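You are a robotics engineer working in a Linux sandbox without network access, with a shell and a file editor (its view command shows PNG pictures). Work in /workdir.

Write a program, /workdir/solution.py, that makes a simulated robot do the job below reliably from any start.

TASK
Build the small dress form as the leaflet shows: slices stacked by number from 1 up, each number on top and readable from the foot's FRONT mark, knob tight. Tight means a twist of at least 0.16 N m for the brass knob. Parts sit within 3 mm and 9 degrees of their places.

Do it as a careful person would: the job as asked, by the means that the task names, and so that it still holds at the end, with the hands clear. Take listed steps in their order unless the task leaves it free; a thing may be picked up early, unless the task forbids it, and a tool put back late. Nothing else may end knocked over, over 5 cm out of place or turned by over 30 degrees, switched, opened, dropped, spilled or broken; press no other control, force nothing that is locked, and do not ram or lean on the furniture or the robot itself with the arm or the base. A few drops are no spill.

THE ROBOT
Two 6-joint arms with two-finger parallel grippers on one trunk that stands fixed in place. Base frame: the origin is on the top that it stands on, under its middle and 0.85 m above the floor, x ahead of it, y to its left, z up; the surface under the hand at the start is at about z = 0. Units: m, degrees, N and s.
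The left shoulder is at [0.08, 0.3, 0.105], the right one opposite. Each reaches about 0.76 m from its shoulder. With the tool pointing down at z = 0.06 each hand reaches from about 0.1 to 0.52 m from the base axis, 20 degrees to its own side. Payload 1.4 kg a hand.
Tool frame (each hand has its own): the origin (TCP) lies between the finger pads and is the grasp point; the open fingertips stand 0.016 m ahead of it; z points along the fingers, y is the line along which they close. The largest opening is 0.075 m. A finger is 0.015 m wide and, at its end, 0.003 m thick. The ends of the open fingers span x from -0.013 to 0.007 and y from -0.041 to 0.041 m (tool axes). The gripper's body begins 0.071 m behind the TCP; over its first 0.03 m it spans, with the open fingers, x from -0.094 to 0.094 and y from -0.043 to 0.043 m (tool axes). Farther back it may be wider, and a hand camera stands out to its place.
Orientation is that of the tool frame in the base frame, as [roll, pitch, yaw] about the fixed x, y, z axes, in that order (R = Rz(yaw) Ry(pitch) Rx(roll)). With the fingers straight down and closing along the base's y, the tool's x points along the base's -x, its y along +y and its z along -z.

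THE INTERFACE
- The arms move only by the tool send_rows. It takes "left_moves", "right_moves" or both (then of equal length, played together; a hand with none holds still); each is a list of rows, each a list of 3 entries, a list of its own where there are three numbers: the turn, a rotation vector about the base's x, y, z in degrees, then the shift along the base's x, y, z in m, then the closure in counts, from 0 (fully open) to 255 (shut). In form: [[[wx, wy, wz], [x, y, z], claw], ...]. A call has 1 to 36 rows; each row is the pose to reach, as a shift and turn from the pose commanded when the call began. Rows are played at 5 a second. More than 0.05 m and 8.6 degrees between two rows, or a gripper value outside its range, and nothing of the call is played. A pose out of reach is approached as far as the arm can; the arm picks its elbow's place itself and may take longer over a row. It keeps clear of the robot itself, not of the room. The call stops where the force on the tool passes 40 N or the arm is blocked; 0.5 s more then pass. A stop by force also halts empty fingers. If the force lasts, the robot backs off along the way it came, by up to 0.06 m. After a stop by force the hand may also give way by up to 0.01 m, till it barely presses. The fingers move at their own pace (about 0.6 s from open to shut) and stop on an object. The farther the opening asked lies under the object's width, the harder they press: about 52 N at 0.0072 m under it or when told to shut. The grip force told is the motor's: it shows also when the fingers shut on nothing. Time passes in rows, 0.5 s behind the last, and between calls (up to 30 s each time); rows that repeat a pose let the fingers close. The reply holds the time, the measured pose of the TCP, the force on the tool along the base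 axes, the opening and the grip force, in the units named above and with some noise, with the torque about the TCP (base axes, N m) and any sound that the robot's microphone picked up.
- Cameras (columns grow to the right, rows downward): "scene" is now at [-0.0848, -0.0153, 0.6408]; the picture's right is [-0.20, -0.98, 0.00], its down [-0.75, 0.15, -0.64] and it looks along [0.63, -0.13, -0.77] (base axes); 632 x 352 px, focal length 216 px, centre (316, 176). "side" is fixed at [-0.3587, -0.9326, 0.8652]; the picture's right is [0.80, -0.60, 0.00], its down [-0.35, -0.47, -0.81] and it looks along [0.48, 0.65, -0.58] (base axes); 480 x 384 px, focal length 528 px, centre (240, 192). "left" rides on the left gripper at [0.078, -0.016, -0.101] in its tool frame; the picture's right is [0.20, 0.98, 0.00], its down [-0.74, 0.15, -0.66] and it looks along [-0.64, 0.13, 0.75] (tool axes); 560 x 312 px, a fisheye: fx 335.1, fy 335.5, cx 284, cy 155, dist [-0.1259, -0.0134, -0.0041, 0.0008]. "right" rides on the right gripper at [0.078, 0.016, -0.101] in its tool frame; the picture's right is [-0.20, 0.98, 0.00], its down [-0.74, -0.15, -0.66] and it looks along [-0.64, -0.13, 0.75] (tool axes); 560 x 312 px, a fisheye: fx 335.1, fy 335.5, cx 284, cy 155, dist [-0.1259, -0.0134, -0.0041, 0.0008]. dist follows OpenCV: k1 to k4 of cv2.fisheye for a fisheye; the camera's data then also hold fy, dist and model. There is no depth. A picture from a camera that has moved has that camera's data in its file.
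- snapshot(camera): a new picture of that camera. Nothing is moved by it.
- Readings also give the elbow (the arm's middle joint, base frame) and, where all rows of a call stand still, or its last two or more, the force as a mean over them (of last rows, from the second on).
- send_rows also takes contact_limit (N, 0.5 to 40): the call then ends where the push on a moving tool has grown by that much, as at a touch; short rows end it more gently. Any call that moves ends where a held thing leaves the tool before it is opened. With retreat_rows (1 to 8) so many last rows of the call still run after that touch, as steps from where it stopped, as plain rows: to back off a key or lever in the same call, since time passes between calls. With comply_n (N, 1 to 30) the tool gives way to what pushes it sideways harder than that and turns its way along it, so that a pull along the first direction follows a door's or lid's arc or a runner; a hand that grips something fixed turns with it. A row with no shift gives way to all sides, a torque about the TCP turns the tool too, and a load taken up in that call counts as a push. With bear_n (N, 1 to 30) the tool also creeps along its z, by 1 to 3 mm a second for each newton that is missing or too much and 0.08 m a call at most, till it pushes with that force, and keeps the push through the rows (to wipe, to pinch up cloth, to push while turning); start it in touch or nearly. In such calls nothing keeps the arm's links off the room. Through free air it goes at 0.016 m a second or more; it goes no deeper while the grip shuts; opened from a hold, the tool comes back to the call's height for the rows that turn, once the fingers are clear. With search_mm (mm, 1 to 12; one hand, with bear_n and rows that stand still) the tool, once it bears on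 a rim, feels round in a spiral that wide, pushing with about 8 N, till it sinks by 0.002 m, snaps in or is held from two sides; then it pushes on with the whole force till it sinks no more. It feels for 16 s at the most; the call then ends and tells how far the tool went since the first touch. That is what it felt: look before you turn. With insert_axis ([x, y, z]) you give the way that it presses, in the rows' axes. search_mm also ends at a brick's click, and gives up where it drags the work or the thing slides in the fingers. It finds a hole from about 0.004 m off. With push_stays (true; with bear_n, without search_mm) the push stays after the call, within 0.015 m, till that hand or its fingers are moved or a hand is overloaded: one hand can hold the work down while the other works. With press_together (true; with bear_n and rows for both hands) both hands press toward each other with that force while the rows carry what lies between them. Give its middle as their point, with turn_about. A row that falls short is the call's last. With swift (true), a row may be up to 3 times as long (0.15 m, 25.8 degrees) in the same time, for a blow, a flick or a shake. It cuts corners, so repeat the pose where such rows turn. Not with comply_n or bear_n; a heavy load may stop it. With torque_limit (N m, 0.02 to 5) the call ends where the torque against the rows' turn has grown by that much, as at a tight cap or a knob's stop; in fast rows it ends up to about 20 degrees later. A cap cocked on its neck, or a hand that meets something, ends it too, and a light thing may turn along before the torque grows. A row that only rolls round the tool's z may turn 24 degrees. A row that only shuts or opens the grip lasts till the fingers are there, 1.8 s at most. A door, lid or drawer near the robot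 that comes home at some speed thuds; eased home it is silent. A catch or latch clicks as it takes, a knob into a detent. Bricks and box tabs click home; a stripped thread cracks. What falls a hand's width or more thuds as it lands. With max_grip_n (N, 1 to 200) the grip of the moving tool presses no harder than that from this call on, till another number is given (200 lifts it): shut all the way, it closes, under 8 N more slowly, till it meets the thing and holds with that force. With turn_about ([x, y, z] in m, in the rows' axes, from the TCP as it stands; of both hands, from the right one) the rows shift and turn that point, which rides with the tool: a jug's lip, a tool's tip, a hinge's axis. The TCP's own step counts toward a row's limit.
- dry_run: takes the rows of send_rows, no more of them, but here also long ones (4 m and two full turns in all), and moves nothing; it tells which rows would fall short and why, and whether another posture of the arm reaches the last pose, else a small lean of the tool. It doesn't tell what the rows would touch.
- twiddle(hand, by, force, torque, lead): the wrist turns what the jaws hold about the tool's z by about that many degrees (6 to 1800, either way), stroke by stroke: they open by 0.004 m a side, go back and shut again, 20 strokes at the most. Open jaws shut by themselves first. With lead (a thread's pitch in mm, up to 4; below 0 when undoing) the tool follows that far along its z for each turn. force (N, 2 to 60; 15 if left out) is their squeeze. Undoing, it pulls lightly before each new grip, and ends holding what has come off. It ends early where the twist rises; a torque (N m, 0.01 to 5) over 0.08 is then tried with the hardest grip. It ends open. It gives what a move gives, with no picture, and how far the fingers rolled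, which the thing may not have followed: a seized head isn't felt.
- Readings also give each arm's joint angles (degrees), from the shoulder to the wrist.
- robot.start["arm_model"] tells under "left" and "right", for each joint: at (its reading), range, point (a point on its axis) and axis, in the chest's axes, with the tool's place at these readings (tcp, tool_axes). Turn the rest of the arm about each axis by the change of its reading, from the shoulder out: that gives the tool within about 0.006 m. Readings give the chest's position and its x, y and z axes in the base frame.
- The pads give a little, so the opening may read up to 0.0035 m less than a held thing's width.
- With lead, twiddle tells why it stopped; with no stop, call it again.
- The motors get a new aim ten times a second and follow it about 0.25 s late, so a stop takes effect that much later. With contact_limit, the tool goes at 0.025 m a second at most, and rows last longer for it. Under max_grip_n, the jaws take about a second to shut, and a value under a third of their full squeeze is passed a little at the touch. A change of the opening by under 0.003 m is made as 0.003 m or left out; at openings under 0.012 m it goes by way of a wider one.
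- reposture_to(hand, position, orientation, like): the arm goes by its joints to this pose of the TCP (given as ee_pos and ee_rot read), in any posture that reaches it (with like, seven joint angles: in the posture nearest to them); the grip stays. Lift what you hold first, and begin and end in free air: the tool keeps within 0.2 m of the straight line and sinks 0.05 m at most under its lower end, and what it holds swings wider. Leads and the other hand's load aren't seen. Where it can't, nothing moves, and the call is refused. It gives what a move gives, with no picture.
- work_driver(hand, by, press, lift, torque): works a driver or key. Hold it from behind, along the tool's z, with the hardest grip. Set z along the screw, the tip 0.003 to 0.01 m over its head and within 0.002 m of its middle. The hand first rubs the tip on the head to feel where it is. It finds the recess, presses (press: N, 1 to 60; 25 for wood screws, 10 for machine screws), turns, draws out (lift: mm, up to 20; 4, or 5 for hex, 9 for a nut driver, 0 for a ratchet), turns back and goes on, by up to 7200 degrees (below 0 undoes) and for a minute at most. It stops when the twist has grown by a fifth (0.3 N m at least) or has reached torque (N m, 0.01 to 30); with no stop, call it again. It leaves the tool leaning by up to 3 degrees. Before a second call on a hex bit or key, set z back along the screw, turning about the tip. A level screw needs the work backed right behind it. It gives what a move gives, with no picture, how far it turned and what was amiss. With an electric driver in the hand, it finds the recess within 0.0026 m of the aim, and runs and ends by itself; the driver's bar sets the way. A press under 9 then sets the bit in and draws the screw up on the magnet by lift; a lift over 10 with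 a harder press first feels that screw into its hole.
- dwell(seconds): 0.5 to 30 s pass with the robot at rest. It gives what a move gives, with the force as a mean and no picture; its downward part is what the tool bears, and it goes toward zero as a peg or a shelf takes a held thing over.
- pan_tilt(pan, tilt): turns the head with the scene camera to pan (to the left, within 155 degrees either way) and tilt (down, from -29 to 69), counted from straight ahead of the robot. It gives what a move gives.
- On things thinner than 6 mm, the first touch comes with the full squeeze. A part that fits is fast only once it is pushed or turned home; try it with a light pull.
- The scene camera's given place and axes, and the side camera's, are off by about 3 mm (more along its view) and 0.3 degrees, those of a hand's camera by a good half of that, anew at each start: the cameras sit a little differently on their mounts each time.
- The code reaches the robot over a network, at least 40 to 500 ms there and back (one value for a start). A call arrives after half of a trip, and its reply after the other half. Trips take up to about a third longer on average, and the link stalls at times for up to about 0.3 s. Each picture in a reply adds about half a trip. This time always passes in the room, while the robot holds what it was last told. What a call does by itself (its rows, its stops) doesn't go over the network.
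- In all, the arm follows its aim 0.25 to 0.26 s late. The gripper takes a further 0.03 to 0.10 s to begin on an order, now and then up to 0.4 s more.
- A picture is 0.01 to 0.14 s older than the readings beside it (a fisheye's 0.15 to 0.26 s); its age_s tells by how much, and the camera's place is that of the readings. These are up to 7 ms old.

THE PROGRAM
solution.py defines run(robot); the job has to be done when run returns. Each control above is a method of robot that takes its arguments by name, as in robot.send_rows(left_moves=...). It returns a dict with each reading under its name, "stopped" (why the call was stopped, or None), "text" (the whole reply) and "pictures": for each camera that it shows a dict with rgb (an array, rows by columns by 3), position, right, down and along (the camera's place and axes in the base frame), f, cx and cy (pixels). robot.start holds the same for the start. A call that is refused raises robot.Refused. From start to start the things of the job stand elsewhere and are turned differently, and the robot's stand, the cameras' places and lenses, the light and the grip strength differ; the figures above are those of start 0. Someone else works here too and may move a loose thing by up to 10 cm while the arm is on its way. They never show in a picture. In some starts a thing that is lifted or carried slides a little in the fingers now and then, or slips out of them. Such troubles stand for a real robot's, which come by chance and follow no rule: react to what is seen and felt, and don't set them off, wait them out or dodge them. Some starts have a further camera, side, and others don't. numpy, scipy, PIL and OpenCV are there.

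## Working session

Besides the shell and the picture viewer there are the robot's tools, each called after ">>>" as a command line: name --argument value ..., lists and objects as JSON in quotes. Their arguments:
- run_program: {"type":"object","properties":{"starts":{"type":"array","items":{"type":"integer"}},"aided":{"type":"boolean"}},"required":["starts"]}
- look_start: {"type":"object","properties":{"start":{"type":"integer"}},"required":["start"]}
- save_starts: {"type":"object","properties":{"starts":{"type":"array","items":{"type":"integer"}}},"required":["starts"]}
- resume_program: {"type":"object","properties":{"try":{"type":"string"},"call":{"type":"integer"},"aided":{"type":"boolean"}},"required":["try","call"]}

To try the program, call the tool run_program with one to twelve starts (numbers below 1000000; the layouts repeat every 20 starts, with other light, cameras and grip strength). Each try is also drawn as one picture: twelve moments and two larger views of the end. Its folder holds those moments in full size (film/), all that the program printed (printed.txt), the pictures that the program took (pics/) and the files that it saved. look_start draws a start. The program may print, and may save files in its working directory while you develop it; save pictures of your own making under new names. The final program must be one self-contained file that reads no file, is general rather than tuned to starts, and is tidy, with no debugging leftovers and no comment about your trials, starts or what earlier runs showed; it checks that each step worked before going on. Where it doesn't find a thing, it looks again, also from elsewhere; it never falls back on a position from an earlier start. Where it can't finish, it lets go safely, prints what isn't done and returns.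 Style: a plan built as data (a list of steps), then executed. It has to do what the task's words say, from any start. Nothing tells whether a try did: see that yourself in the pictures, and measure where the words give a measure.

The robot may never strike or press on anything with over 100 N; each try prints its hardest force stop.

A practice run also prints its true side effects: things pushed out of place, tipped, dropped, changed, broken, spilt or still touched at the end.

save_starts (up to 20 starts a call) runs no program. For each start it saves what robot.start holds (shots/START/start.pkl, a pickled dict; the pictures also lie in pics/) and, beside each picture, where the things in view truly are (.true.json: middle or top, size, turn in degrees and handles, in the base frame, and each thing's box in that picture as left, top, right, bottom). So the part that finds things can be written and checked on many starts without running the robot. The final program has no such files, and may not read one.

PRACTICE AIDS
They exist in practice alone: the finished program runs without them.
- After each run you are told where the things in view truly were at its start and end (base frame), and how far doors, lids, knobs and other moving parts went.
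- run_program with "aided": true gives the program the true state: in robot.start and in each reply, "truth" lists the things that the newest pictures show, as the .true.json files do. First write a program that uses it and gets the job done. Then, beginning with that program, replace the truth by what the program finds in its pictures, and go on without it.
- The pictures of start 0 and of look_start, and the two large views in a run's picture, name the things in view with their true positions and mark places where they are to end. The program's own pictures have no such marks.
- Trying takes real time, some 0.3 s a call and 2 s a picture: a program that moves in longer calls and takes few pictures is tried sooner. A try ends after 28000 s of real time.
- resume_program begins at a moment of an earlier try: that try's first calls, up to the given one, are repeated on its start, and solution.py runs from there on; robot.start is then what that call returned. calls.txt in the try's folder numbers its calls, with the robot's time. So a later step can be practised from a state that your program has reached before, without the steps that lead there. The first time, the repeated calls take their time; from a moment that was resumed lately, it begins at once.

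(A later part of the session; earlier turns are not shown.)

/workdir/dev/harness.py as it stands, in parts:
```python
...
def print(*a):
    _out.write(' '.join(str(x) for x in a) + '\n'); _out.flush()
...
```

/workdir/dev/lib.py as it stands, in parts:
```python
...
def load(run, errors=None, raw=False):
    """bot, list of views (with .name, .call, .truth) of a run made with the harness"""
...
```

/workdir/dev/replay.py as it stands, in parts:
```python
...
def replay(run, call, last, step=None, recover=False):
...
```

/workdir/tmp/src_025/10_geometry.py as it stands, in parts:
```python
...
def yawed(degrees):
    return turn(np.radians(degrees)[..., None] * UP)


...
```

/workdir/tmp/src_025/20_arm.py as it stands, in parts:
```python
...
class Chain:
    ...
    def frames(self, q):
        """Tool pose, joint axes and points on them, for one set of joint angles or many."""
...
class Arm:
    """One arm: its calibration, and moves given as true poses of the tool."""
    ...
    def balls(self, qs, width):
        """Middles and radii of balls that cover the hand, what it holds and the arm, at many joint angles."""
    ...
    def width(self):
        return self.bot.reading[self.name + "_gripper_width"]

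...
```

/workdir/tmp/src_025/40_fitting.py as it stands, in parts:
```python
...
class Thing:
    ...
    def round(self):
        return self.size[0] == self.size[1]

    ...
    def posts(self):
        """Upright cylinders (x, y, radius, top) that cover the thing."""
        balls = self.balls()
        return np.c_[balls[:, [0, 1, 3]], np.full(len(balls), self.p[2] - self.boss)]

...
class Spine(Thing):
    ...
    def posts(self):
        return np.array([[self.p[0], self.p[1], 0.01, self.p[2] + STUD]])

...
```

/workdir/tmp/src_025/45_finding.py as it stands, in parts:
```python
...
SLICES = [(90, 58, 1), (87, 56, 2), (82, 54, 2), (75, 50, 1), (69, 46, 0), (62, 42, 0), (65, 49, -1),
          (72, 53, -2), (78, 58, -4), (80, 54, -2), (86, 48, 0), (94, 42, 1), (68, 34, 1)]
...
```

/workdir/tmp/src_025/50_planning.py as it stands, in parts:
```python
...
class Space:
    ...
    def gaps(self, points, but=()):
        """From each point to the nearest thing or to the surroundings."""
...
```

```bash
cd /workdir; cat > dev/u2.py <<'E'
from lib import *
BUL=[0,0]+[s[2] for s in SLICES]
def lean(tr):
    if tr is None or len(tr)<16: return None
    foot=tr[0]; R=yawed(float(foot['yaw'])); P=np.array([t['centre'] for t in tr[2:16]])*1e3-np.outer(BUL[:14],R[:,1])
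    if P[-1,2]<200: return None
    A=np.c_[np.ones(14),P[:,2]-22]; k=np.linalg.lstsq(A,P[:,:2],rcond=None)[0]
    return np.round(k[1]*248,1), np.round(k[0],1)
if __name__=='__main__':
  for run in sys.argv[1:]:
    L=pickle.load(open('runs/%s/log.pkl'%run,'rb')); print(run); last=None; out=[]
    for e in L:
        if e[0]=='call' and 'truth' in e[3]:
            l=lean(e[3]['truth'])
            if l is not None and (last is None or np.abs(l[0]-last).max()>.25): out.append('%d:(%.1f,%.1f)'%(e[1],*l[0])); last=l[0]
    print('  ',' '.join(out))
E
python dev/u2.py 025_start{120,122,127,134,138} 026_start102
```

```text
025_start120
   907:(-0.7,3.2) 909:(0.7,3.5) 910:(0.0,3.4) 911:(0.7,2.7) 915:(-0.0,4.9) 919:(0.7,5.2) 920:(-0.0,6.0) 921:(-0.0,5.4) 922:(-0.7,5.5) 923:(-0.0,5.9) 924:(-0.0,7.3) 925:(-0.9,6.3) 926:(-0.0,5.5) 971:(-0.0,5.2) 973:(-0.0,6.3) 974:(-0.0,5.5) 1020:(-0.0,5.2) 1023:(1.1,6.0) 1024:(-0.0,5.2) 1071:(-0.0,5.5) 1072:(-0.0,5.2) 1075:(-0.0,6.0) 1076:(-0.0,6.8) 1077:(2.2,6.3) 1078:(-0.0,5.2) 1079:(1.5,6.8) 1080:(-0.0,5.5) 1105:(-0.0,4.4) 1106:(-0.0,3.8) 1107:(-0.0,5.2) 1120:(4.6,0.6) 1123:(-0.0,4.6) 1126:(3.7,1.0) 1128:(1.1,4.7) 1129:(-0.0,4.7) 1131:(1.5,4.7) 1132:(3.7,1.2) 1133:(3.3,0.6) 1134:(2.0,4.4) 1135:(1.5,4.4) 1137:(2.2,4.1) 1138:(2.0,2.2) 1140:(2.7,2.0) 1141:(2.0,3.9) 1142:(1.5,3.9) 1144:(2.0,3.9) 1145:(3.3,-0.0) 1147:(2.0,2.8) 1150:(1.7,2.8) 1152:(2.6,2.0) 1154:(1.5,2.8) 1156:(2.2,2.8) 1157:(2.8,-0.0) 1158:(3.4,-0.0) 1159:(2.7,2.2) 1160:(2.0,2.6) 1161:(1.5,2.4) 1164:(2.2,2.4) 1165:(1.2,-0.0) 1166:(0.6,-0.0) 1167:(1.5,1.6) 1168:(0.6,1.0) 1170:(-0.0,1.0) 1171:(2.0,-0.0) 1173:(-0.0,1.8) 1176:(2.0,2.0) 1179:(-0.0,2.0) 1182:(1.8,-0.0) 1184:(-0.0,2.2) 1187:(2.0,-0.0) 1189:(-0.0,2.0) 1190:(-0.0,1.0) 1191:(-0.0,0.3) 1194:(1.5,-0.0) 1197:(-0.0,-0.0) 1204:(1.5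,-0.0) 1205:(-0.0,-0.0) 1223:(1.5,-0.0) 1224:(-0.0,-0.0) 1228:(1.8,-0.0) 1230:(1.5,-0.0) 1232:(-0.0,-0.0) 1234:(2.2,-0.0) 1235:(0.6,-0.0) 1236:(-0.0,-0.0) 1239:(1.8,-0.0) 1240:(-0.0,-0.6) 1241:(-0.0,-0.0) 1244:(2.2,-0.0) 1245:(1.5,-0.0) 1248:(0.6,-0.0) 1250:(-0.0,-0.0) 1251:(1.5,-0.0) 1254:(0.6,-0.0) 1257:(-0.0,-0.0) 1272:(1.1,-0.0) 1273:(-0.0,-0.0) 1280:(2.2,-0.0) 1282:(2.0,-1.9) 1283:(-0.0,-0.0) 1300:(2.2,-0.0) 1303:(1.5,-0.0) 1317:(4.1,-0.0) 1318:(6.1,-0.0) 1319:(6.4,-1.5) 1320:(6.4,-1.1) 1322:(0.6,-0.0) 1334:(8.8,-0.0) 1337:(9.3,-1.1) 1338:(8.8,-1.1) 1339:(0.6,-0.0) 1349:(2.4,-0.0) 1350:(3.3,-0.0) 1351:(10.7,-0.0) 1352:(10.4,2.0) 1353:(10.8,-0.0) 1354:(12.3,-2.0) 1356:(4.6,-1.1) 1357:(-0.0,-0.0) 1373:(6.1,0.6) 1374:(6.4,2.2) 1375:(6.3,1.5) 1376:(13.8,1.5) 1377:(13.4,1.5) 1378:(13.3,1.8) 1379:(14.4,1.5) 1380:(14.9,0.6) 1381:(4.6,-0.0) 1385:(2.0,-0.0) 1398:(5.8,6.1) 1399:(6.1,5.8) 1400:(6.7,5.5) 1401:(14.5,6.1) 1402:(14.5,5.5) 1404:(15.1,4.5) 1405:(14.8,4.5) 1406:(6.7,4.5) 1407:(-0.0,2.0) 1416:(2.2,11.4) 1417:(5.7,8.1) 1419:(5.7,7.7) 1420:(0.6,8.1) 1421:(0.6,0.6) 1434:(2.0,10.5) 1435:(5.7,8.2) 1437:(5.1,8.2) 1438:(-1.5,8.0) 1439:(-0.0,1.8)
025_start122
   903:(3.7,0.2) 905:(2.2,2.7) 910:(-0.7,5.6) 915:(-0.0,5.2) 917:(-0.0,6.1) 918:(0.0,5.5) 919:(-0.6,5.9) 920:(-0.6,6.8) 921:(-0.6,7.3) 922:(-0.0,5.5) 972:(-0.0,6.8) 973:(-0.0,5.5) 1020:(-0.0,7.5) 1023:(-0.0,5.5) 1054:(-0.0,5.2) 1055:(-0.0,5.5) 1056:(-0.0,5.0) 1058:(-0.0,5.5) 1108:(-0.0,5.2) 1109:(-0.0,6.0) 1110:(-0.0,5.2) 1113:(-0.0,5.5) 1114:(1.5,6.8) 1115:(1.8,6.3) 1116:(-0.0,5.5) 1117:(-0.0,6.0) 1119:(-0.0,5.5) 1144:(-0.0,5.2) 1158:(2.0,5.2) 1159:(6.1,2.6) 1162:(-0.0,5.5) 1163:(-0.0,5.0) 1164:(3.3,5.1) 1165:(6.4,1.5) 1167:(-0.0,4.6) 1170:(2.2,4.6) 1171:(6.1,1.0) 1173:(-0.0,3.8) 1175:(2.2,3.8) 1176:(5.3,2.7) 1177:(5.3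,2.4) 1178:(5.3,2.8) 1179:(-0.0,3.8) 1180:(-0.0,4.2) 1181:(2.2,3.6) 1182:(4.6,2.8) 1184:(-0.0,3.8) 1186:(2.0,3.8) 1187:(4.5,3.4) 1189:(-0.0,3.6) 1190:(-0.0,4.4) 1191:(2.9,4.5) 1192:(4.3,2.4) 1194:(4.3,2.8) 1195:(-0.0,4.4) 1199:(3.3,2.8) 1201:(-0.0,4.4) 1202:(-0.0,4.1) 1203:(2.2,3.9) 1204:(3.3,1.3) 1205:(3.0,1.3) 1206:(-0.0,3.9) 1207:(-0.0,3.4) 1208:(2.2,3.4) 1209:(3.9,1.2) 1210:(3.9,1.7) 1211:(3.9,2.7) 1212:(-0.0,3.9) 1213:(-0.0,3.4) 1215:(2.0,3.4) 1216:(2.6,1.0) 1217:(2.6,0.6) 1218:(-0.0,3.4) 1219:(-0.0,2.8) 1223:(2.4,2.2) 1225:(-0.0,2.8) 1229:(1.8,2.8) 1230:(3.1,1.8) 1233:(-0.0,2.8) 1237:(3.1,1.3) 1239:(-0.0,2.8) 1241:(2.2,2.4) 1242:(3.5,1.0) 1243:(3.1,1.0) 1244:(-0.0,2.6) 1246:(2.9,2.1) 1247:(2.0,0.6) 1249:(1.8,2.4) 1250:(-0.0,2.4) 1254:(2.0,1.7) 1255:(2.0,-0.0) 1257:(-0.0,1.2) 1258:(-0.0,0.6) 1260:(0.6,0.6) 1261:(2.9,2.2) 1262:(2.4,2.2) 1263:(-0.0,1.2) 1264:(-0.0,0.6) 1265:(2.0,1.0) 1266:(2.2,-0.0) 1269:(-0.0,1.0) 1271:(2.0,1.0) 1272:(2.2,1.3) 1273:(2.2,1.0) 1274:(-0.0,0.6) 1276:(2.2,1.0) 1277:(2.2,-0.0) 1278:(2.2,0.3) 1279:(-0.0,1.0) 1281:(2.2,1.3) 1282:(1.5,1.3) 1284:(1.5,1.8) 1285:(-0.0,1.0) 1286:(-0.0,1.3) 1287:(0.6,1.8) 1288:(2.0,1.7) 1289:(0.6,1.0) 1290:(-0.0,1.0) 1293:(2.2,1.3) 1294:(-0.0,-0.0) 1295:(-0.0,2.0) 1299:(2.0,2.2) 1300:(1.1,1.3) 1301:(0.6,1.3) 1302:(-0.0,1.3) 1306:(-0.0,1.8) 1307:(2.0,2.2) 1308:(-0.0,2.2) 1312:(2.2,2.2) 1313:(-0.0,0.3) 1314:(-0.0,-0.0) 1315:(-0.0,2.2) 1317:(2.2,1.1) 1318:(-0.0,2.2) 1320:(-0.0,-0.0) 1326:(-0.0,0.3) 1343:(2.2,0.3) 1344:(1.5,-0.0) 1346:(0.6,-0.0) 1360:(2.8,-0.0) 1361:(4.2,-0.0) 1363:(5.0,-0.0) 1364:(4.7,-0.6) 1365:(0.6,-0.0)
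025_start127
   1431:(1.5,3.3) 1433:(-0.2,2.8) 1434:(1.3,2.1) 1438:(-1.6,3.6) 1439:(-2.4,4.3) 1443:(-3.3,3.8) 1444:(-3.3,4.6) 1445:(-3.4,4.9) 1446:(-3.4,4.0) 1447:(-3.6,5.3) 1448:(-3.4,5.9) 1450:(-3.1,5.3) 1496:(-3.1,4.7) 1498:(-3.1,5.2) 1499:(-4.1,7.9) 1500:(-4.7,7.3) 1501:(-3.4,4.7) 1545:(-4.1,4.7) 1546:(-5.3,5.9) 1547:(-5.7,5.2) 1548:(-3.9,5.3) 1595:(-3.4,5.3) 1596:(-2.7,5.9) 1597:(-2.8,5.2) 1598:(-3.9,5.2) 1599:(-3.4,5.2) 1600:(-2.8,5.2) 1601:(-2.2,5.8) 1602:(-2.7,5.4) 1603:(-2.7,4.7) 1604:(-1.8,6.3) 1605:(-2.7,5.2) 1614:(-3.1,5.9) 1615:(-3.1,5.2) 1619:(-2.0,7.2) 1620:(-3.1,4.7) 1621:(-3.1,5.7) 1623:(-3.1,5.2) 1653:(-3.9,5.4) 1655:(-3.1,4.6) 1666:(2.8,5.9) 1667:(6.8,2.2) 1668:(6.4,2.2) 1670:(-2.0,4.7) 1673:(1.8,4.9) 1674:(5.2,0.1) 1676:(-1.5,4.9) 1677:(-1.5,4.5) 1680:(1.2,4.9) 1681:(5.2,3.4) 1683:(-0.6,4.5) 1686:(2.2,4.4) 1687:(5.2,1.9) 1690:(-0.8,3.7) 1694:(-0.0,3.7) 1695:(4.6,2.3) 1697:(-0.0,3.7) 1700:(2.2,3.7) 1701:(5.1,0.1) 1702:(5.1,0.8) 1703:(-0.0,3.4) 1705:(2.0,3.2) 1706:(3.5,0.1) 1709:(-0.0,2.7) 1713:(-0.0,2.1) 1714:(1.8,2.3) 1715:(1.5,2.3) 1716:(-0.0,2.2) 1719:(-0.0,0.6) 1721:(-0.0,2.3) 1726:(3.5,2.1) 1729:(-0.0,2.1) 1733:(2.2,2.1) 1734:(2.7,0.7) 1736:(-0.0,2.5) 1739:(0.6,2.2) 1740:(2.2,0.7) 1742:(-0.0,1.8) 1743:(-0.0,1.3) 1744:(3.1,0.7) 1745:(1.5,0.7) 1748:(-0.0,0.7) 1751:(1.1,0.7) 1752:(-0.0,0.7) 1753:(-0.0,1.2) 1754:(-0.0,0.7) 1755:(-0.0,1.2) 1758:(2.0,1.2) 1759:(-0.0,0.7) 1765:(2.0,0.7) 1766:(-0.0,0.1) 1769:(-0.0,0.7) 1770:(-0.0,1.2) 1771:(2.2,1.2) 1772:(-0.0,0.1) 1774:(-0.0,1.7) 1775:(-0.0,2.0) 1776:(2.2,1.7) 1777:(-0.0,0.1) 1791:(-0.0,1.7) 1793:(-0.0,0.1) 1796:(1.5,0.1) 1797:(-0.0,0.1) 1801:(2.2,0.1) 1802:(-0.0,0.1) 1808:(1.1,0.1) 1809:(-0.0,0.1) 1813:(1.1,0.1) 1814:(-0.0,0.1) 1818:(2.0,0.1) 1819:(-0.0,0.4) 1822:(-0.0,0.1) 1829:(1.8,0.1) 1830:(-0.0,2.0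) 1832:(-0.0,0.1) 1835:(-0.7,0.1) 1837:(-0.0,0.1) 1856:(0.6,0.1) 1857:(1.1,0.1) 1858:(-0.0,0.1) 1859:(2.0,0.1) 1860:(1.5,0.1) 1861:(-0.0,0.1) 1872:(3.6,0.4) 1873:(3.8,1.9) 1874:(3.6,0.1) 1877:(-0.0,0.1) 1890:(7.8,1.0) 1891:(7.8,-1.4) 1892:(8.5,-2.1) 1895:(-0.0,0.1) 1908:(8.7,0.1) 1909:(7.7,0.1) 1910:(8.1,0.1) 1911:(8.7,0.1) 1913:(2.2,0.1)
025_start134
   939:(0.2,3.8) 941:(-0.6,4.0) 942:(-1.3,4.0) 946:(-0.6,5.0) 947:(-0.0,4.6) 949:(-0.7,4.1) 950:(-0.9,4.9) 951:(-0.0,5.5) 952:(0.6,5.4) 953:(-0.0,5.5) 996:(-0.0,6.0) 997:(-0.0,5.2) 1000:(-0.0,6.1) 1001:(1.1,6.8) 1002:(-0.0,5.2) 1003:(-0.0,7.2) 1004:(-1.1,5.5) 1005:(-0.0,5.5) 1048:(-0.0,5.2) 1051:(-0.0,5.5) 1052:(-0.0,5.2) 1132:(-2.0,5.2) 1133:(-1.4,5.2) 1134:(-0.0,5.2) 1135:(-0.0,5.5) 1136:(-0.0,5.2) 1162:(-2.2,5.0) 1163:(-0.0,5.5) 1176:(2.2,3.6) 1178:(2.0,4.1) 1179:(-0.0,4.6) 1182:(-2.2,4.6) 1183:(2.2,2.4) 1185:(-0.0,4.7) 1186:(-0.0,4.4) 1188:(2.2,3.4) 1189:(2.2,3.9) 1190:(-0.0,4.4) 1194:(-2.2,4.4) 1195:(-0.0,3.4) 1197:(-0.0,4.6) 1199:(-0.0,4.3) 1201:(-0.0,1.8) 1203:(-0.0,2.8) 1206:(-2.0,3.4) 1207:(-0.0,2.8) 1212:(-0.0,2.1) 1214:(-0.0,2.4) 1215:(-0.0,2.8) 1218:(-1.1,2.8) 1220:(-0.0,2.8) 1223:(-1.1,2.6) 1225:(-0.0,2.4) 1228:(-0.6,2.4) 1230:(-1.1,2.4) 1231:(-0.0,2.4) 1233:(-1.5,2.4) 1234:(-0.0,2.4) 1236:(-0.0,3.3) 1238:(-2.2,2.4) 1239:(-1.5,2.4) 1240:(-1.8,2.4) 1241:(-0.0,2.4) 1243:(-1.5,2.4) 1244:(-1.8,2.4) 1245:(-1.8,2.9) 1246:(-2.0,2.4) 1247:(-0.0,3.3) 1250:(-2.2,2.9) 1251:(-0.0,2.1) 1255:(-0.0,1.5) 1257:(-0.0,1.8) 1263:(-1.1,2.0) 1265:(-1.5,2.0) 1266:(-0.0,2.0) 1270:(-2.0,2.0) 1272:(-0.0,2.0) 1275:(-2.0,2.0) 1277:(-0.0,2.2) 1280:(-0.0,0.3) 1283:(-0.0,1.9) 1285:(-1.1,2.2) 1286:(-1.8,2.2) 1288:(-0.0,0.7) 1292:(-2.2,1.9) 1294:(-0.0,0.3) 1297:(-1.8,2.2) 1300:(-0.0,0.7) 1304:(-0.6,0.7) 1305:(-0.0,0.7) 1306:(-0.0,0.3) 1308:(-1.8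,2.2) 1310:(-0.0,0.3) 1313:(-2.2,2.0) 1316:(-0.0,1.2) 1317:(-0.0,0.7) 1319:(-2.2,1.9) 1321:(-0.0,0.7) 1322:(-0.0,0.3) 1326:(-2.0,0.3) 1327:(-2.0,0.7) 1328:(-0.0,0.3) 1332:(-3.0,0.7) 1333:(-2.8,0.3) 1334:(-0.0,-0.0) 1355:(-1.5,-0.0) 1356:(-1.1,-0.0) 1357:(-0.0,-1.8) 1358:(-0.0,-2.1) 1360:(-0.0,-0.0) 1372:(-0.0,-0.6) 1373:(-0.0,-0.0) 1386:(1.8,-0.0) 1387:(2.0,-1.1) 1388:(2.2,-1.9) 1389:(3.1,-1.7) 1390:(2.8,0.0) 1391:(-0.0,-1.1)
025_start138
   900:(1.9,4.0) 902:(0.4,2.8) 906:(-1.0,4.2) 910:(-1.8,4.5) 911:(-1.8,5.3) 912:(-2.1,5.4) 914:(-3.7,5.3) 915:(-2.7,6.8) 917:(-1.7,5.2) 963:(-2.6,5.2) 965:(-3.5,4.8) 966:(-4.4,7.3) 967:(-5.1,6.9) 968:(-1.1,5.1) 1012:(-2.2,5.5) 1015:(-4.6,5.5) 1016:(-4.6,5.2) 1017:(-1.1,5.1) 1057:(-2.2,5.5) 1059:(-2.6,5.5) 1060:(-1.1,6.3) 1061:(-1.1,6.0) 1062:(-1.1,5.5) 1083:(-1.8,6.0) 1084:(-1.5,5.2) 1090:(-1.8,6.3) 1091:(-2.1,5.2) 1097:(-1.5,6.3) 1098:(-2.1,5.2) 1109:(-1.7,5.2) 1120:(-0.0,5.2) 1121:(3.4,2.8) 1124:(-0.0,5.0) 1129:(1.8,3.1) 1131:(-0.0,4.7) 1134:(1.8,3.3) 1136:(-0.0,4.6) 1137:(-0.0,4.3) 1139:(-0.0,3.3) 1142:(-0.0,3.9) 1143:(-0.0,3.4) 1152:(2.2,3.3) 1154:(-0.0,3.3) 1156:(2.2,3.3) 1157:(2.0,2.0) 1160:(-0.0,3.1) 1163:(0.6,3.3) 1164:(-0.0,2.2) 1166:(-0.0,3.0) 1167:(-0.0,2.6) 1169:(-0.0,2.1) 1172:(-0.0,1.5) 1175:(-0.0,1.8) 1181:(-0.0,1.4) 1182:(-0.0,-0.0) 1183:(-0.0,2.0) 1190:(2.2,2.2) 1191:(-0.0,-0.0) 1194:(-0.0,2.2) 1202:(-0.0,0.7) 1206:(-0.0,0.3) 1214:(-2.0,2.2) 1216:(-0.0,1.4) 1219:(-2.0,2.2) 1221:(-0.0,2.0) 1223:(-0.0,1.4) 1225:(-0.0,1.8) 1228:(-0.0,2.2) 1235:(-0.0,1.4) 1236:(-0.0,0.7) 1240:(-0.0,0.3) 1241:(-0.0,0.7) 1243:(-0.0,0.3) 1247:(-0.6,0.9) 1249:(-0.0,0.3) 1252:(-2.2,0.9) 1254:(-0.0,0.3) 1259:(-0.0,-0.0) 1268:(-0.6,0.3) 1270:(-0.0,-0.0) 1273:(-3.5,0.3) 1274:(-4.3,0.3) 1275:(-2.2,-1.5) 1277:(-0.0,-2.0) 1278:(-0.0,-0.0) 1310:(2.0,-0.0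) 1312:(2.9,-0.0) 1313:(-0.0,-0.0) 1325:(2.8,-0.0) 1326:(4.3,-0.0) 1327:(3.9,-0.0) 1329:(-0.0,-0.0) 1342:(5.1,-0.0) 1344:(6.1,-0.0) 1345:(5.5,-0.0) 1346:(5.1,-1.5) 1347:(-0.0,-0.0) 1367:(6.4,-0.0) 1369:(7.4,-2.2) 1370:(6.8,-2.2) 1371:(-0.0,-0.0) 1384:(7.8,-0.0) 1385:(7.3,-0.0) 1386:(7.2,-1.5) 1387:(7.8,-2.2) 1389:(-0.0,-0.0) 1402:(8.7,0.0) 1403:(7.8,-0.0) 1404:(8.2,-0.0) 1405:(7.8,-1.3) 1406:(7.8,-1.6) 1407:(-0.0,-0.0) 1417:(2.0,-0.0) 1418:(-0.0,-0.0) 1419:(3.6,-0.0) 1420:(10.5,-0.0) 1421:(7.8,-2.2) 1422:(9.3,-2.2) 1423:(8.6,-0.9) 1425:(-0.0,-0.0) 1442:(3.1,3.0) 1443:(4.3,3.9) 1444:(-0.0,1.5) 1447:(-7.0,2.8) 1448:(-0.0,1.1) 1461:(3.3,3.5) 1462:(4.3,5.2) 1463:(7.7,10.7) 1465:(-0.0,0.0) 1466:(-6.1,3.1) 1467:(-0.0,0.0)
026_start102
   1254:(2.8,-0.0) 1255:(5.0,1.5) 1265:(3.1,-0.0) 1268:(4.3,-0.0) 1272:(2.9,-0.0) 1275:(3.9,-0.0) 1276:(4.3,-0.0) 1277:(4.7,-0.0) 1278:(2.1,-0.0) 1280:(1.5,-0.0) 1281:(2.8,-0.0) 1282:(3.4,-0.0) 1285:(4.7,-0.0) 1286:(2.2,-0.0) 1289:(2.8,-0.0) 1291:(4.6,-0.0) 1292:(2.2,-0.0) 1295:(2.8,-0.0) 1297:(5.1,-0.0) 1298:(2.2,-0.0) 1301:(2.8,-0.0) 1302:(2.4,-0.0) 1303:(5.1,-0.0) 1304:(2.0,-0.0) 1307:(2.4,-0.0) 1309:(5.2,-0.0) 1310:(1.7,-0.0) 1313:(2.4,-0.0) 1317:(6.1,-0.0) 1318:(1.6,-0.0) 1321:(2.4,-0.0) 1323:(5.2,-0.0) 1324:(2.0,0.3) 1326:(2.0,-0.0) 1327:(2.6,-0.0) 1328:(3.3,-0.0) 1329:(5.2,0.0) 1330:(2.2,-0.0) 1333:(2.6,-0.0) 1334:(3.0,-0.0) 1337:(5.2,-0.0) 1338:(2.0,-0.0) 1344:(5.2,-0.0) 1345:(1.2,-0.0) 1348:(2.1,-0.0) 1349:(1.7,-0.0) 1351:(5.5,-0.0) 1352:(1.5,-0.0) 1356:(2.1,-0.0) 1357:(4.6,-0.0) 1358:(1.5,-0.0) 1362:(2.1,-0.0) 1363:(4.6,-0.6) 1364:(2.1,-0.0) 1367:(1.5,-0.0) 1368:(2.1,-0.0) 1369:(5.2,-0.0) 1370:(1.5,-0.0) 1374:(2.1,-0.0) 1375:(4.8,-0.0) 1376:(2.0,-0.0) 1379:(1.5,-0.0) 1380:(2.1,-0.6) 1383:(5.5,-0.6) 1384:(1.5,-0.0) 1388:(2.1,-0.6) 1390:(5.5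,-1.1) 1391:(2.1,-0.0) 1395:(2.6,-0.0) 1396:(5.5,-0.0) 1397:(1.7,-0.0) 1398:(2.6,-0.0) 1399:(2.1,-0.0) 1401:(2.6,-0.0) 1404:(3.6,-0.0) 1405:(1.5,-0.0) 1409:(2.1,-0.0) 1411:(5.2,-0.6) 1412:(1.5,-0.0) 1415:(2.1,-0.0) 1416:(2.6,-0.0) 1419:(4.6,-0.0) 1420:(2.0,-0.0) 1423:(1.5,-0.0) 1426:(5.2,-0.0) 1427:(2.1,-0.0) 1430:(2.6,-0.0) 1432:(4.6,-0.0) 1433:(2.6,-0.0) 1437:(3.0,-0.0) 1439:(3.8,-0.0) 1440:(1.5,-0.0) 1443:(2.1,-0.0) 1444:(2.6,-0.0) 1447:(5.2,-0.0) 1448:(1.5,0.3) 1449:(3.0,-0.0) 1450:(3.5,-0.0) 1453:(3.0,-0.0) 1457:(4.8,-0.0) 1459:(5.2,-0.0) 1460:(5.5,-0.0) 1461:(6.7,-0.0) 1465:(7.7,-0.0) 1467:(7.8,-1.3) 1469:(7.8,-0.0) 1471:(8.5,-0.0) 1474:(9.3,0.6) 1475:(10.5,1.5) 1476:(10.1,1.5) 1477:(11.3,2.2) 1479:(11.3,1.8) 1480:(10.9,1.8) 1481:(10.5,1.5) 1482:(10.5,1.1) 1485:(3.5,-0.0)
```

```bash
cd /workdir; for s in 125 135; do echo == $s; grep -B14 -A3 "TROUBLE.*reach" runs/025_start$s/out.txt | sed 's/array//g' | cut -c1-170; done; echo == 121; grep -v "stops so far" runs/025_start121/out.txt | sed -n '/^#9[2-9][0-9]\|note 9[2-9]/,/TROUBLE/p' | sed 's/array//g' | cut -c1-170 | head -70
```

```text
== 125
== checkpoint 1068
STEP 21 ('set_knob',) 2981.8
#1072 relook knob 0.72 [151.92  30.55  24.31] -0.0 by [ 0.57  0.49 -0.78]
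#1075    trim [-1.2   0.33 -1.79]
#1076 at knob [ 0.15  0.27 -0.25]
#1077 grip knob 0.0289 [-5.09 -1.01  3.29]
#1080 gauge knob 0.65 [-0.5   0.    1.01]
#1084 miss [ 2.56 -0.79  0.  ] top [ 1.93 -0.54] 0.94 0.59 0.69 [0.99 2.69 1.04]
#1084 spine
#1085    trim [-2.54  1.06 -0.57]
#1086    trim [ 1.43  0.49 -1.13]
#1090 miss [-0.91 -0.56  0.  ] top [ 1.64 -0.74] 0.93 0.55 0.67 [1.97 3.38 0.97]
#1090 spine
#1091    lower 6.0 behind 0.6 [ 1.19 -1.9 ]
TROUBLE #1093 the right hand cannot reach
== checkpoint 1094
STEP 21 ('set_knob',) 3065.9
#1098 carry knob left merit 6.3 heading -60 lean 42 roll 0 to yaw 0
== 135
== checkpoint 1161
STEP 21 ('set_knob',) 3609.0
#1165 relook knob 0.83 [152.99  29.54  24.55] 8.0 by [ 0.55 -1.22  0.41]
#1168    trim [-0.31 -0.61 -2.07]
#1169 at knob [ 0.7   0.61 -0.81]
#1170 grip knob 0.0292 [-5.34  0.8   3.04]
#1173 gauge knob 0.73 [-0.13 -0.22  0.18]
#1177 miss [-2.3   1.42  0.  ] top [-1.94  1.06] 0.92 0.60 0.67 [ 1.25  2.27 -0.39]
#1177 spine
#1178    trim [ 0.4   0.2  -2.47]
#1179    trim [ 0.91 -0.42 -1.42]
#1183 miss [-0.67 -0.1   0.  ] top [-2.62  1.54] 0.84 0.58 0.76 [ 1.58  3.06 -1.01]
#1183 spine
#1184    lower 6.0 behind 2.3 [-0.56 -1.96]
TROUBLE #1186 the right hand cannot reach
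== checkpoint 1187
STEP 21 ('set_knob',) 3703.4
#1191 carry knob right merit 5.8 heading 60 lean 42 roll 0 to yaw 0
== 121
#923 relook knob 0.94 [151.95  31.18  23.  ] -25.5 by [-0.16 -0.21 -0.02]
#923 carry slice 13 left merit 8.0 heading -89 lean -0 roll 0 to yaw -88
#926 relook slice 13 0.98 [381.84 284.67  20.62] -89.3 by [-0.02 -0.06 -0.84]
#929    trim [-0.02 -2.26  1.18]
#930 at slice 13 [0.65 0.21 0.27]
#931 grip slice 13 0.0328 [-0.19 -1.68  6.26]
   !! note 933 the left forearm leant on something, up to 10 N : 
   !! note 934 the left forearm leant on something, up to 10 N : 
   !! note 935 the left forearm leant on something, up to 11 N : 
#935    lower -4.0 behind 27.6 [-0.03 -5.97]
   !! note 936 the left forearm leant on something, up to 10 N : 
   !! note 937 the left forearm leant on something, up to 5 N : 
#937 put slice 13 [ 0.08 -6.46 23.6 ]
   !! note 938 the left forearm leant on something, up to 5 N : 
   !! note 939 the left forearm leant on something, up to 6 N : 
#942 relook slice 13 0.42 [151.36  24.44  36.54] -85.9 by [-0.67 -0.29  1.54]
#958 found {'knob': 0.67}
#972 found {'knob': 0.59}
   !! stop 981 stopped in row 27 (right hand): the arm was blocked (forearm on something outside); the commanded pose is now the measured one
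   !! note 981 the right forearm leant on something, up to 22 N : 
   !! note 981 stopped in row 27 (right hand) : the arm was blocked (forearm on something outside); the commanded pose is now the measured one
TROUBLE #981 the right arm was stopped
   !! note 983 the right forearm leant on something, up to 8 N : 
   !! note 984 the right forearm leant on something, up to 7 N : 
   !! note 985 the right forearm leant on something, up to 7 N : 
STEP 18 ('stack', 'slice 13') 3054.1
#987 seated? slice 13 0.52 [ 0.26 -1.06  3.  ]
#1002 found {'knob': 0.52}
   !! note 1005 the left forearm leant on something, up to 10 N : 
   !! note 1007 the left forearm leant on something, up to 9 N : 
#1016 found {'knob': 0.78}
#1030 found {}
#1044 found {}
#1058 found {'cap': 0.55}
#1072 found {}
#1086 found {'neck': 0.73}
#1100 found {'knob': 0.67, 'slice 6': 0.55}
#1114 found {'cap': 0.58}
TROUBLE #1114 the slice 13 was not found
```

View /workdir/runs/025_start121/film.png

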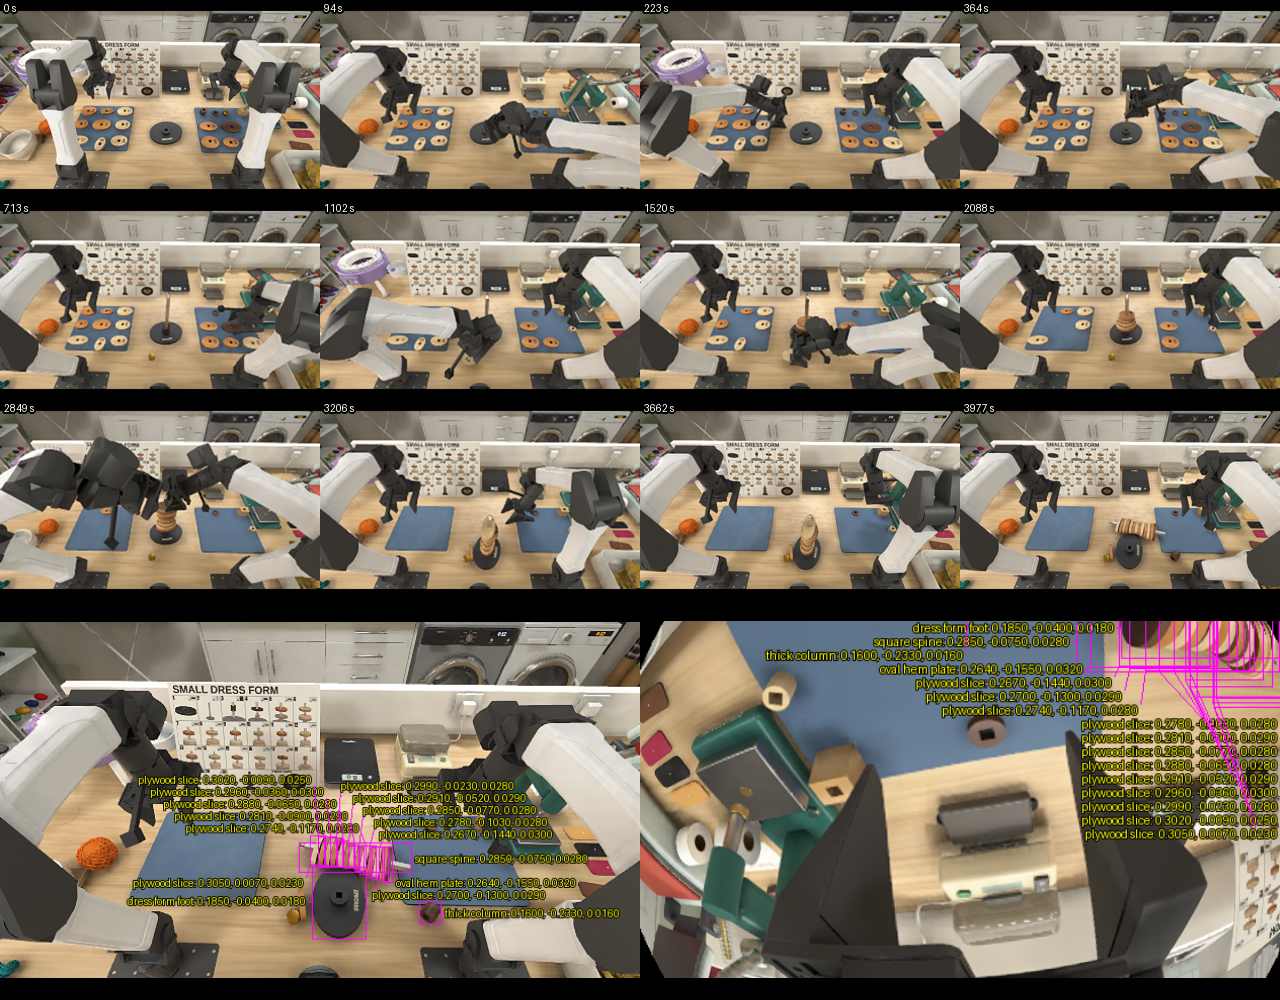

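```bash
cd /workdir; cat > dev/u3.py <<'E'
# when things moved, by the logged truth
from lib import *
NAMES = ['foot', 'spine', 'column', 'hem'] + ['slice %d' % i for i in range(1, 13)]
for run in sys.argv[2:]:
    L=pickle.load(open('runs/%s/log.pkl'%run,'rb')); last={}; print(run)
    for e in L:
        if e[0]=='call' and 'truth' in e[3]:
            tr=e[3]['truth']
            for t in tr[:1]:
                if 'foot' in t['name']:
                    c=np.r_[np.array(t['centre'])*1e3,t['yaw'],t['tilt']]
                    if 'f' not in last or np.abs(c-last['f']).max()>float(sys.argv[1]): print('  ',e[1],e[3]['time'],c,len(tr),'L',np.array(e[3].get('left_ee_pos',[0]))*1e3,'R',np.array(e[3].get('right_ee_pos',[0]))*1e3); last['f']=c
E
python dev/u3.py 2.5 025_start{120,121,122,125,126,127,131,134,135,136,137,138}
```

```text
025_start120
   1 3.3 [285. -20.  18. -90.   0.] 16 L [273.9 299.3 169.6] R [ 399.  -291.6  123. ]
025_start121
   1 3.4 [270. -27.  18. -83.   0.] 16 L [272.4 300.3 169.7] R [ 399.8 -293.   122. ]
   933 2904.3 [195. -58.  28.   6.  12.] 16 L [138.6  33.9  98.1] R [ 269.6 -302.1  171.2]
   939 2924.3 [194. -54.  18.   7.   0.] 16 L [276.5 300.4 174.4] R [ 269.2 -302.4  170.9]
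   977 3033.4 [193. -52.  22.   7.   6.] 16 L [278.5 300.6 174.3] R [ 145.4 -121.2  158.2]
   979 3038.0 [194. -54.  18.   7.   0.] 16 L [278.7 300.5 174.6] R [ 227.5 -209.6   88.9]
   981 3045.0 [191. -39.  36.   4.  21.] 16 L [278.8 300.2 174.8] R [ 132.4 -137.1  110.8]
   985 3054.1 [181. -32.  18. -14.   0.] 16 L [278.8 300.2 174.8] R [ 271.  -287.   166.6]
   1162 3470.7 [182. -28.  23. -12.   7.] 16 L [278.3 302.  175.8] R [199.2 -63.3 157.8]
   1164 3478.3 [181. -30.  18. -12.   0.] 16 L [278.8 302.3 176.1] R [ 272.5 -287.   166.5]
   1270 3725.7 [181. -32.  21. -12.   4.] 16 L [173.1 105.  100.4] R [ 270.  -288.6  165.8]
   1272 3729.0 [181. -31.  18. -12.   0.] 16 L [269.5 176.7 166.4] R [ 269.9 -288.6  165.6]
   1290 3772.1 [181. -27.  26. -12.  10.] 16 L [278.  302.  175.5] R [ 135.3 -118.3  115. ]
   1292 3777.2 [185. -40.  18.  -3.   0.] 16 L [278.1 302.1 175.8] R [ 297.5 -220.5   85.7]
025_start122
   1 3.3 [285. -20.  18. -90.   0.] 16 L [273.2 301.2 171.8] R [ 399.1 -292.5  122.5]
025_start125
   1 3.3 [274. -38.  18. -91.   0.] 16 L [266.3 299.4 169. ] R [ 398.  -292.8  126.3]
025_start126
   1 3.4 [272. -23.  18. -91.   0.] 16 L [271.8 299.7 169. ] R [ 399.9 -291.9  122.4]
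025_start127
   1 3.2 [272. -24.  18. -88.   0.] 16 L [272.8 300.2 169.8] R [ 401.  -292.3  121.8]
025_start131
   1 3.3 [272. -27.  18. -91.   0.] 16 L [272.8 298.3 168.8] R [ 399.2 -291.8  121.8]
025_start134
   1 3.3 [285. -20.  18. -90.   0.] 16 L [276.8 301.1 168.8] R [ 400.1 -292.9  122.3]
025_start135
   1 3.4 [271. -30.  18. -84.   0.] 16 L [274.8 299.8 169.9] R [ 399.9 -291.5  123.3]
025_start136
   1 3.5 [276. -37.  18. -91.   0.] 16 L [274.8 300.8 170.1] R [ 400.4 -291.6  122.1]
025_start137
   1 3.2 [279. -33.  18. -86.   0.] 16 L [275.  299.9 170.2] R [ 396.9 -291.5  126.6]
025_start138
   1 3.2 [285. -20.  18. -90.   0.] 16 L [274.7 300.5 169.9] R [ 401.  -291.9  122.3]
```

```bash
cd /workdir; cat > dev/u4.py <<'E'
# truth of chosen things per call: run first last index...
from lib import *
run,a,b=sys.argv[1],int(sys.argv[2]),int(sys.argv[3]); idx=[int(x) for x in sys.argv[4:]]
for e in pickle.load(open('runs/%s/log.pkl'%run,'rb')):
    if e[0]=='call' and a<=e[1]<=b:
        r=e[3]; print(e[1],e[2][:4],r.get('time'),'L',np.round(np.array(r.get('left_ee_pos',[0]))*1e3).astype(int),'R',np.round(np.array(r.get('right_ee_pos',[0]))*1e3).astype(int),'w',r.get('left_gripper_width'),r.get('right_gripper_width'),[(np.round(np.array(r['truth'][i]['centre'])*1e3).astype(int).tolist(),r['truth'][i]['yaw'],r['truth'][i]['tilt']) for i in idx if 'truth' in r and len(r['truth'])>i], r.get('heard',''))
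E
python dev/u4.py 025_start121 924 939 0 1 15; grep -n "^93[0-5] " runs/025_start121/calls.txt
```

```text
924 send 2874.4 L [127  61  98] R [ 270 -302  172] w 0.0748 0.0605 [([270, -27, 18], -83.0, 0), ([268, -24, 142], 7.0, 2), ([268, -23, 212], -83.0, 0)] 
925 send 2879.2 L [389 305  99] R [ 271 -302  172] w 0.0748 0.0605 [([270, -27, 18], -83.0, 0), ([268, -24, 142], 7.0, 2), ([268, -23, 212], -83.0, 0)] 
926 snap None L [0] R [0] w None None [([270, -27, 18], -83.0, 0), ([268, -24, 142], 7.0, 2), ([268, -23, 212], -83.0, 0)] 
927 send 2881.5 L [389 305  99] R [ 270 -302  172] w 0.0517 0.0605 [([270, -27, 18], -83.0, 0), ([268, -24, 142], 7.0, 2), ([268, -23, 212], -83.0, 0)] 
928 send 2883.2 L [386 280  76] R [ 270 -302  172] w 0.0517 0.0605 [([270, -27, 18], -83.0, 0), ([268, -24, 142], 7.0, 2), ([268, -23, 212], -83.0, 0)] 
929 send 2889.7 L [387 281  29] R [ 270 -302  172] w 0.0517 0.0605 [([270, -27, 18], -83.0, 0), ([268, -24, 142], 7.0, 2), ([268, -23, 212], -83.0, 0)] 
930 send 2894.5 L [388 283  28] R [ 270 -302  172] w 0.0517 0.0605 [([270, -27, 18], -83.0, 0), ([268, -24, 142], 7.0, 2), ([268, -23, 212], -83.0, 0)] 
931 send 2896.4 L [388 283  28] R [ 270 -302  171] w 0.0328 0.0605 [([270, -27, 18], -83.0, 0), ([268, -24, 142], 7.0, 2), ([268, -23, 212], -83.0, 0)] 
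932 send 2898.7 L [390 283  76] R [ 270 -302  171] w 0.0328 0.0605 [([270, -27, 18], -83.0, 0), ([268, -24, 142], 7.0, 2), ([268, -23, 212], -83.0, 0)] 
933 send 2904.3 L [139  34  98] R [ 270 -302  171] w 0.0328 0.0605 [([195, -58, 28], 6.0, 12), ([202, -88, 148], 96.0, 15), ([206, -105, 218], 10.0, 16)] 
934 send 2910.4 L [142  13  73] R [ 269 -302  171] w 0.0328 0.0605 [([195, -59, 29], 6.0, 14), ([203, -92, 148], 96.0, 16), ([207, -111, 217], 9.0, 15)] 
935 send 2912.7 L [142  14  71] R [ 269 -302  171] w 0.0328 0.0605 [([195, -59, 28], 6.0, 13), ([202, -91, 148], 96.0, 15), ([206, -108, 217], 9.0, 14)] 
936 send 2914.2 L [141  17  74] R [ 269 -302  171] w 0.0328 0.0605 [([195, -58, 28], 6.0, 12), ([202, -89, 148], 96.0, 15), ([205, -106, 217], 10.0, 14)] 
937 send 2916.0 L [141  18  74] R [ 269 -302  171] w 0.0528 0.0605 [([195, -59, 28], 6.0, 12), ([202, -89, 148], 97.0, 15), ([205, -106, 217], 10.0, 14)] 
938 send 2917.9 L [139  32  97] R [ 269 -302  171] w 0.0528 0.0605 [([195, -58, 28], 7.0, 12), ([202, -88, 148], 97.0, 14), ([206, -104, 217], 10.0, 16)] 
939 send 2924.3 L [276 300 174] R [ 269 -302  171] w 0.0528 0.0605 [([194, -54, 18], 7.0, 0), ([195, -55, 142], 97.0, 1), ([196, -54, 212], 7.0, 0)] 
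930:930 2894.5 s send_rows
931:931 2896.4 s send_rows
932:932 2898.7 s send_rows
933:933 2904.3 s send_rows
934:934 2910.4 s send_rows
935:935 2912.7 s send_rows
```

```bash
cd /workdir; ls runs/025_start121/state09* runs/025_start121/state08*; cat > dev/r4.py <<'E'
from replay import *
b,B,go=replay('025_start121',int(sys.argv[1]),934)
_f=Arm.follow
def follow(s,aims,*a,**k):
    if b.robot.n==932:
        qs=np.array(aims); c,r=s.balls(qs,s.width()); sp=B.things['spine']; print(sp.p,sp.posts())
        g=B.gaps(c)-r
        for i,q in enumerate(qs):
            p,R,ax,pt=s.true.frames(q); top=np.array([.266,-.022,.275]); d=np.linalg.norm(c[i]-top,axis=1)-r
            print(i,q,'tcp',np.round(p*1e3),'gap %.0f'%(g[i].min()*1e3),g[i].argmin(),'/',len(r),'top %.0f'%(d.min()*1e3),'elbow',np.round(pt[2]*1e3),'wrist',np.round(pt[3]*1e3))
    return _f(s,aims,*a,**k)
Arm.follow=follow; go()
E
Q=1 SRC=tmp/src_025 python dev/r4.py $(ls runs/025_start121/state09* | head -1 | grep -o '0[0-9]*\.pkl' | cut -d. -f1) 2>&1 | cut -c1-200
```

```text
runs/025_start121/state0824.pkl
runs/025_start121/state0870.pkl
runs/025_start121/state0918.pkl
runs/025_start121/state0982.pkl
[ 0.26 -0.02  0.26] [[ 0.26 -0.02  0.01  0.27]]
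0 [ 13.43  11.88 102.35  63.58  87.97 -75.18] tcp [378. 263.  78.] gap 81 38 / 39 top 218 elbow [137. 276. 361.] wrist [379. 219. 318.]
1 [ 17.29  10.28 101.57  64.9   86.98 -70.57] tcp [370. 240.  88.] gap 82 38 / 39 top 201 elbow [129. 274. 362.] wrist [368. 200. 329.]
2 [ 21.2    8.97 102.42  66.25  86.25 -67.71] tcp [354. 221.  91.] gap 82 38 / 39 top 177 elbow [122. 272. 363.] wrist [355. 181. 332.]
3 [ 25.12   7.79 103.79  67.58  85.62 -65.41] tcp [335. 206.  91.] gap 83 38 / 39 top 154 elbow [115. 270. 363.] wrist [342. 164. 332.]
4 [ 29.04   6.6  105.16  68.91  85.   -63.1 ] tcp [315. 192.  91.] gap 83 21 / 39 top 133 elbow [109. 269. 364.] wrist [327. 148. 331.]
5 [ 32.95   5.42 106.54  70.24  84.37 -60.8 ] tcp [295. 181.  91.] gap 69 21 / 39 top 113 elbow [102. 269. 364.] wrist [312. 134. 331.]
6 [ 36.87   4.24 107.91  71.57  83.75 -58.5 ] tcp [274. 172.  91.] gap 59 21 / 39 top 96 elbow [ 96. 270. 365.] wrist [296. 121. 330.]
7 [ 40.79   3.06 109.28  72.9   83.12 -56.2 ] tcp [253. 165.  92.] gap 45 31 / 39 top 81 elbow [ 90. 272. 365.] wrist [280. 109. 329.]
8 [ 44.71   1.88 110.66  74.23  82.5  -53.9 ] tcp [233. 160.  93.] gap 34 31 / 39 top 71 elbow [ 85. 274. 365.] wrist [263.  99. 328.]
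9 [ 48.63   0.7  112.03  75.56  81.87 -51.6 ] tcp [212. 157.  94.] gap 28 31 / 39 top 65 elbow [ 80. 277. 365.] wrist [245.  90. 327.]
10 [ 52.55  -0.48 113.4   76.89  81.25 -49.3 ] tcp [192. 156.  95.] gap 28 31 / 39 top 64 elbow [ 75. 280. 365.] wrist [228.  83. 326.]
11 [ 56.48  -1.53 115.3   78.21  80.72 -47.56] tcp [172. 159.  94.] gap 33 31 / 39 top 69 elbow [ 72. 283. 365.] wrist [210.  77. 322.]
12 [ 60.37  -2.16 116.97  79.16  80.44 -45.61] tcp [155. 163.  93.] gap 40 31 / 39 top 77 elbow [ 70. 285. 365.] wrist [193.  71. 317.]
13 [ 63.46  -1.43 116.68  78.73  80.82 -42.32] tcp [148. 157.  92.] gap 41 31 / 39 top 77 elbow [ 71. 282. 365.] wrist [182.  61. 315.]
14 [ 65.79   0.24 114.66  77.27  81.65 -37.9 ] tcp [147. 142.  91.] gap 38 31 / 39 top 72 elbow [ 73. 275. 365.] wrist [176.  50. 316.]
15 [ 67.36   2.86 110.92  74.79  82.93 -32.35] tcp [153. 117.  91.] gap 32 31 / 39 top 60 elbow [ 78. 264. 365.] wrist [174.  35. 321.]
16 [ 69.58   5.47 107.14  72.1   84.36 -25.93] tcp [155.  89.  91.] gap 33 31 / 39 top 54 elbow [ 81. 252. 364.] wrist [168.  19. 325.]
17 [ 71.81   8.08 103.36  69.42  85.79 -19.51] tcp [155.  61.  91.] gap 34 8 / 39 top 54 elbow [ 83. 240. 363.] wrist [161.   3. 329.]
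18 [ 74.03  10.69  99.58  66.73  87.22 -13.09] tcp [153.  31.  91.] gap 34 7 / 39 top 60 elbow [ 84. 228. 361.] wrist [153. -13. 332.]
```

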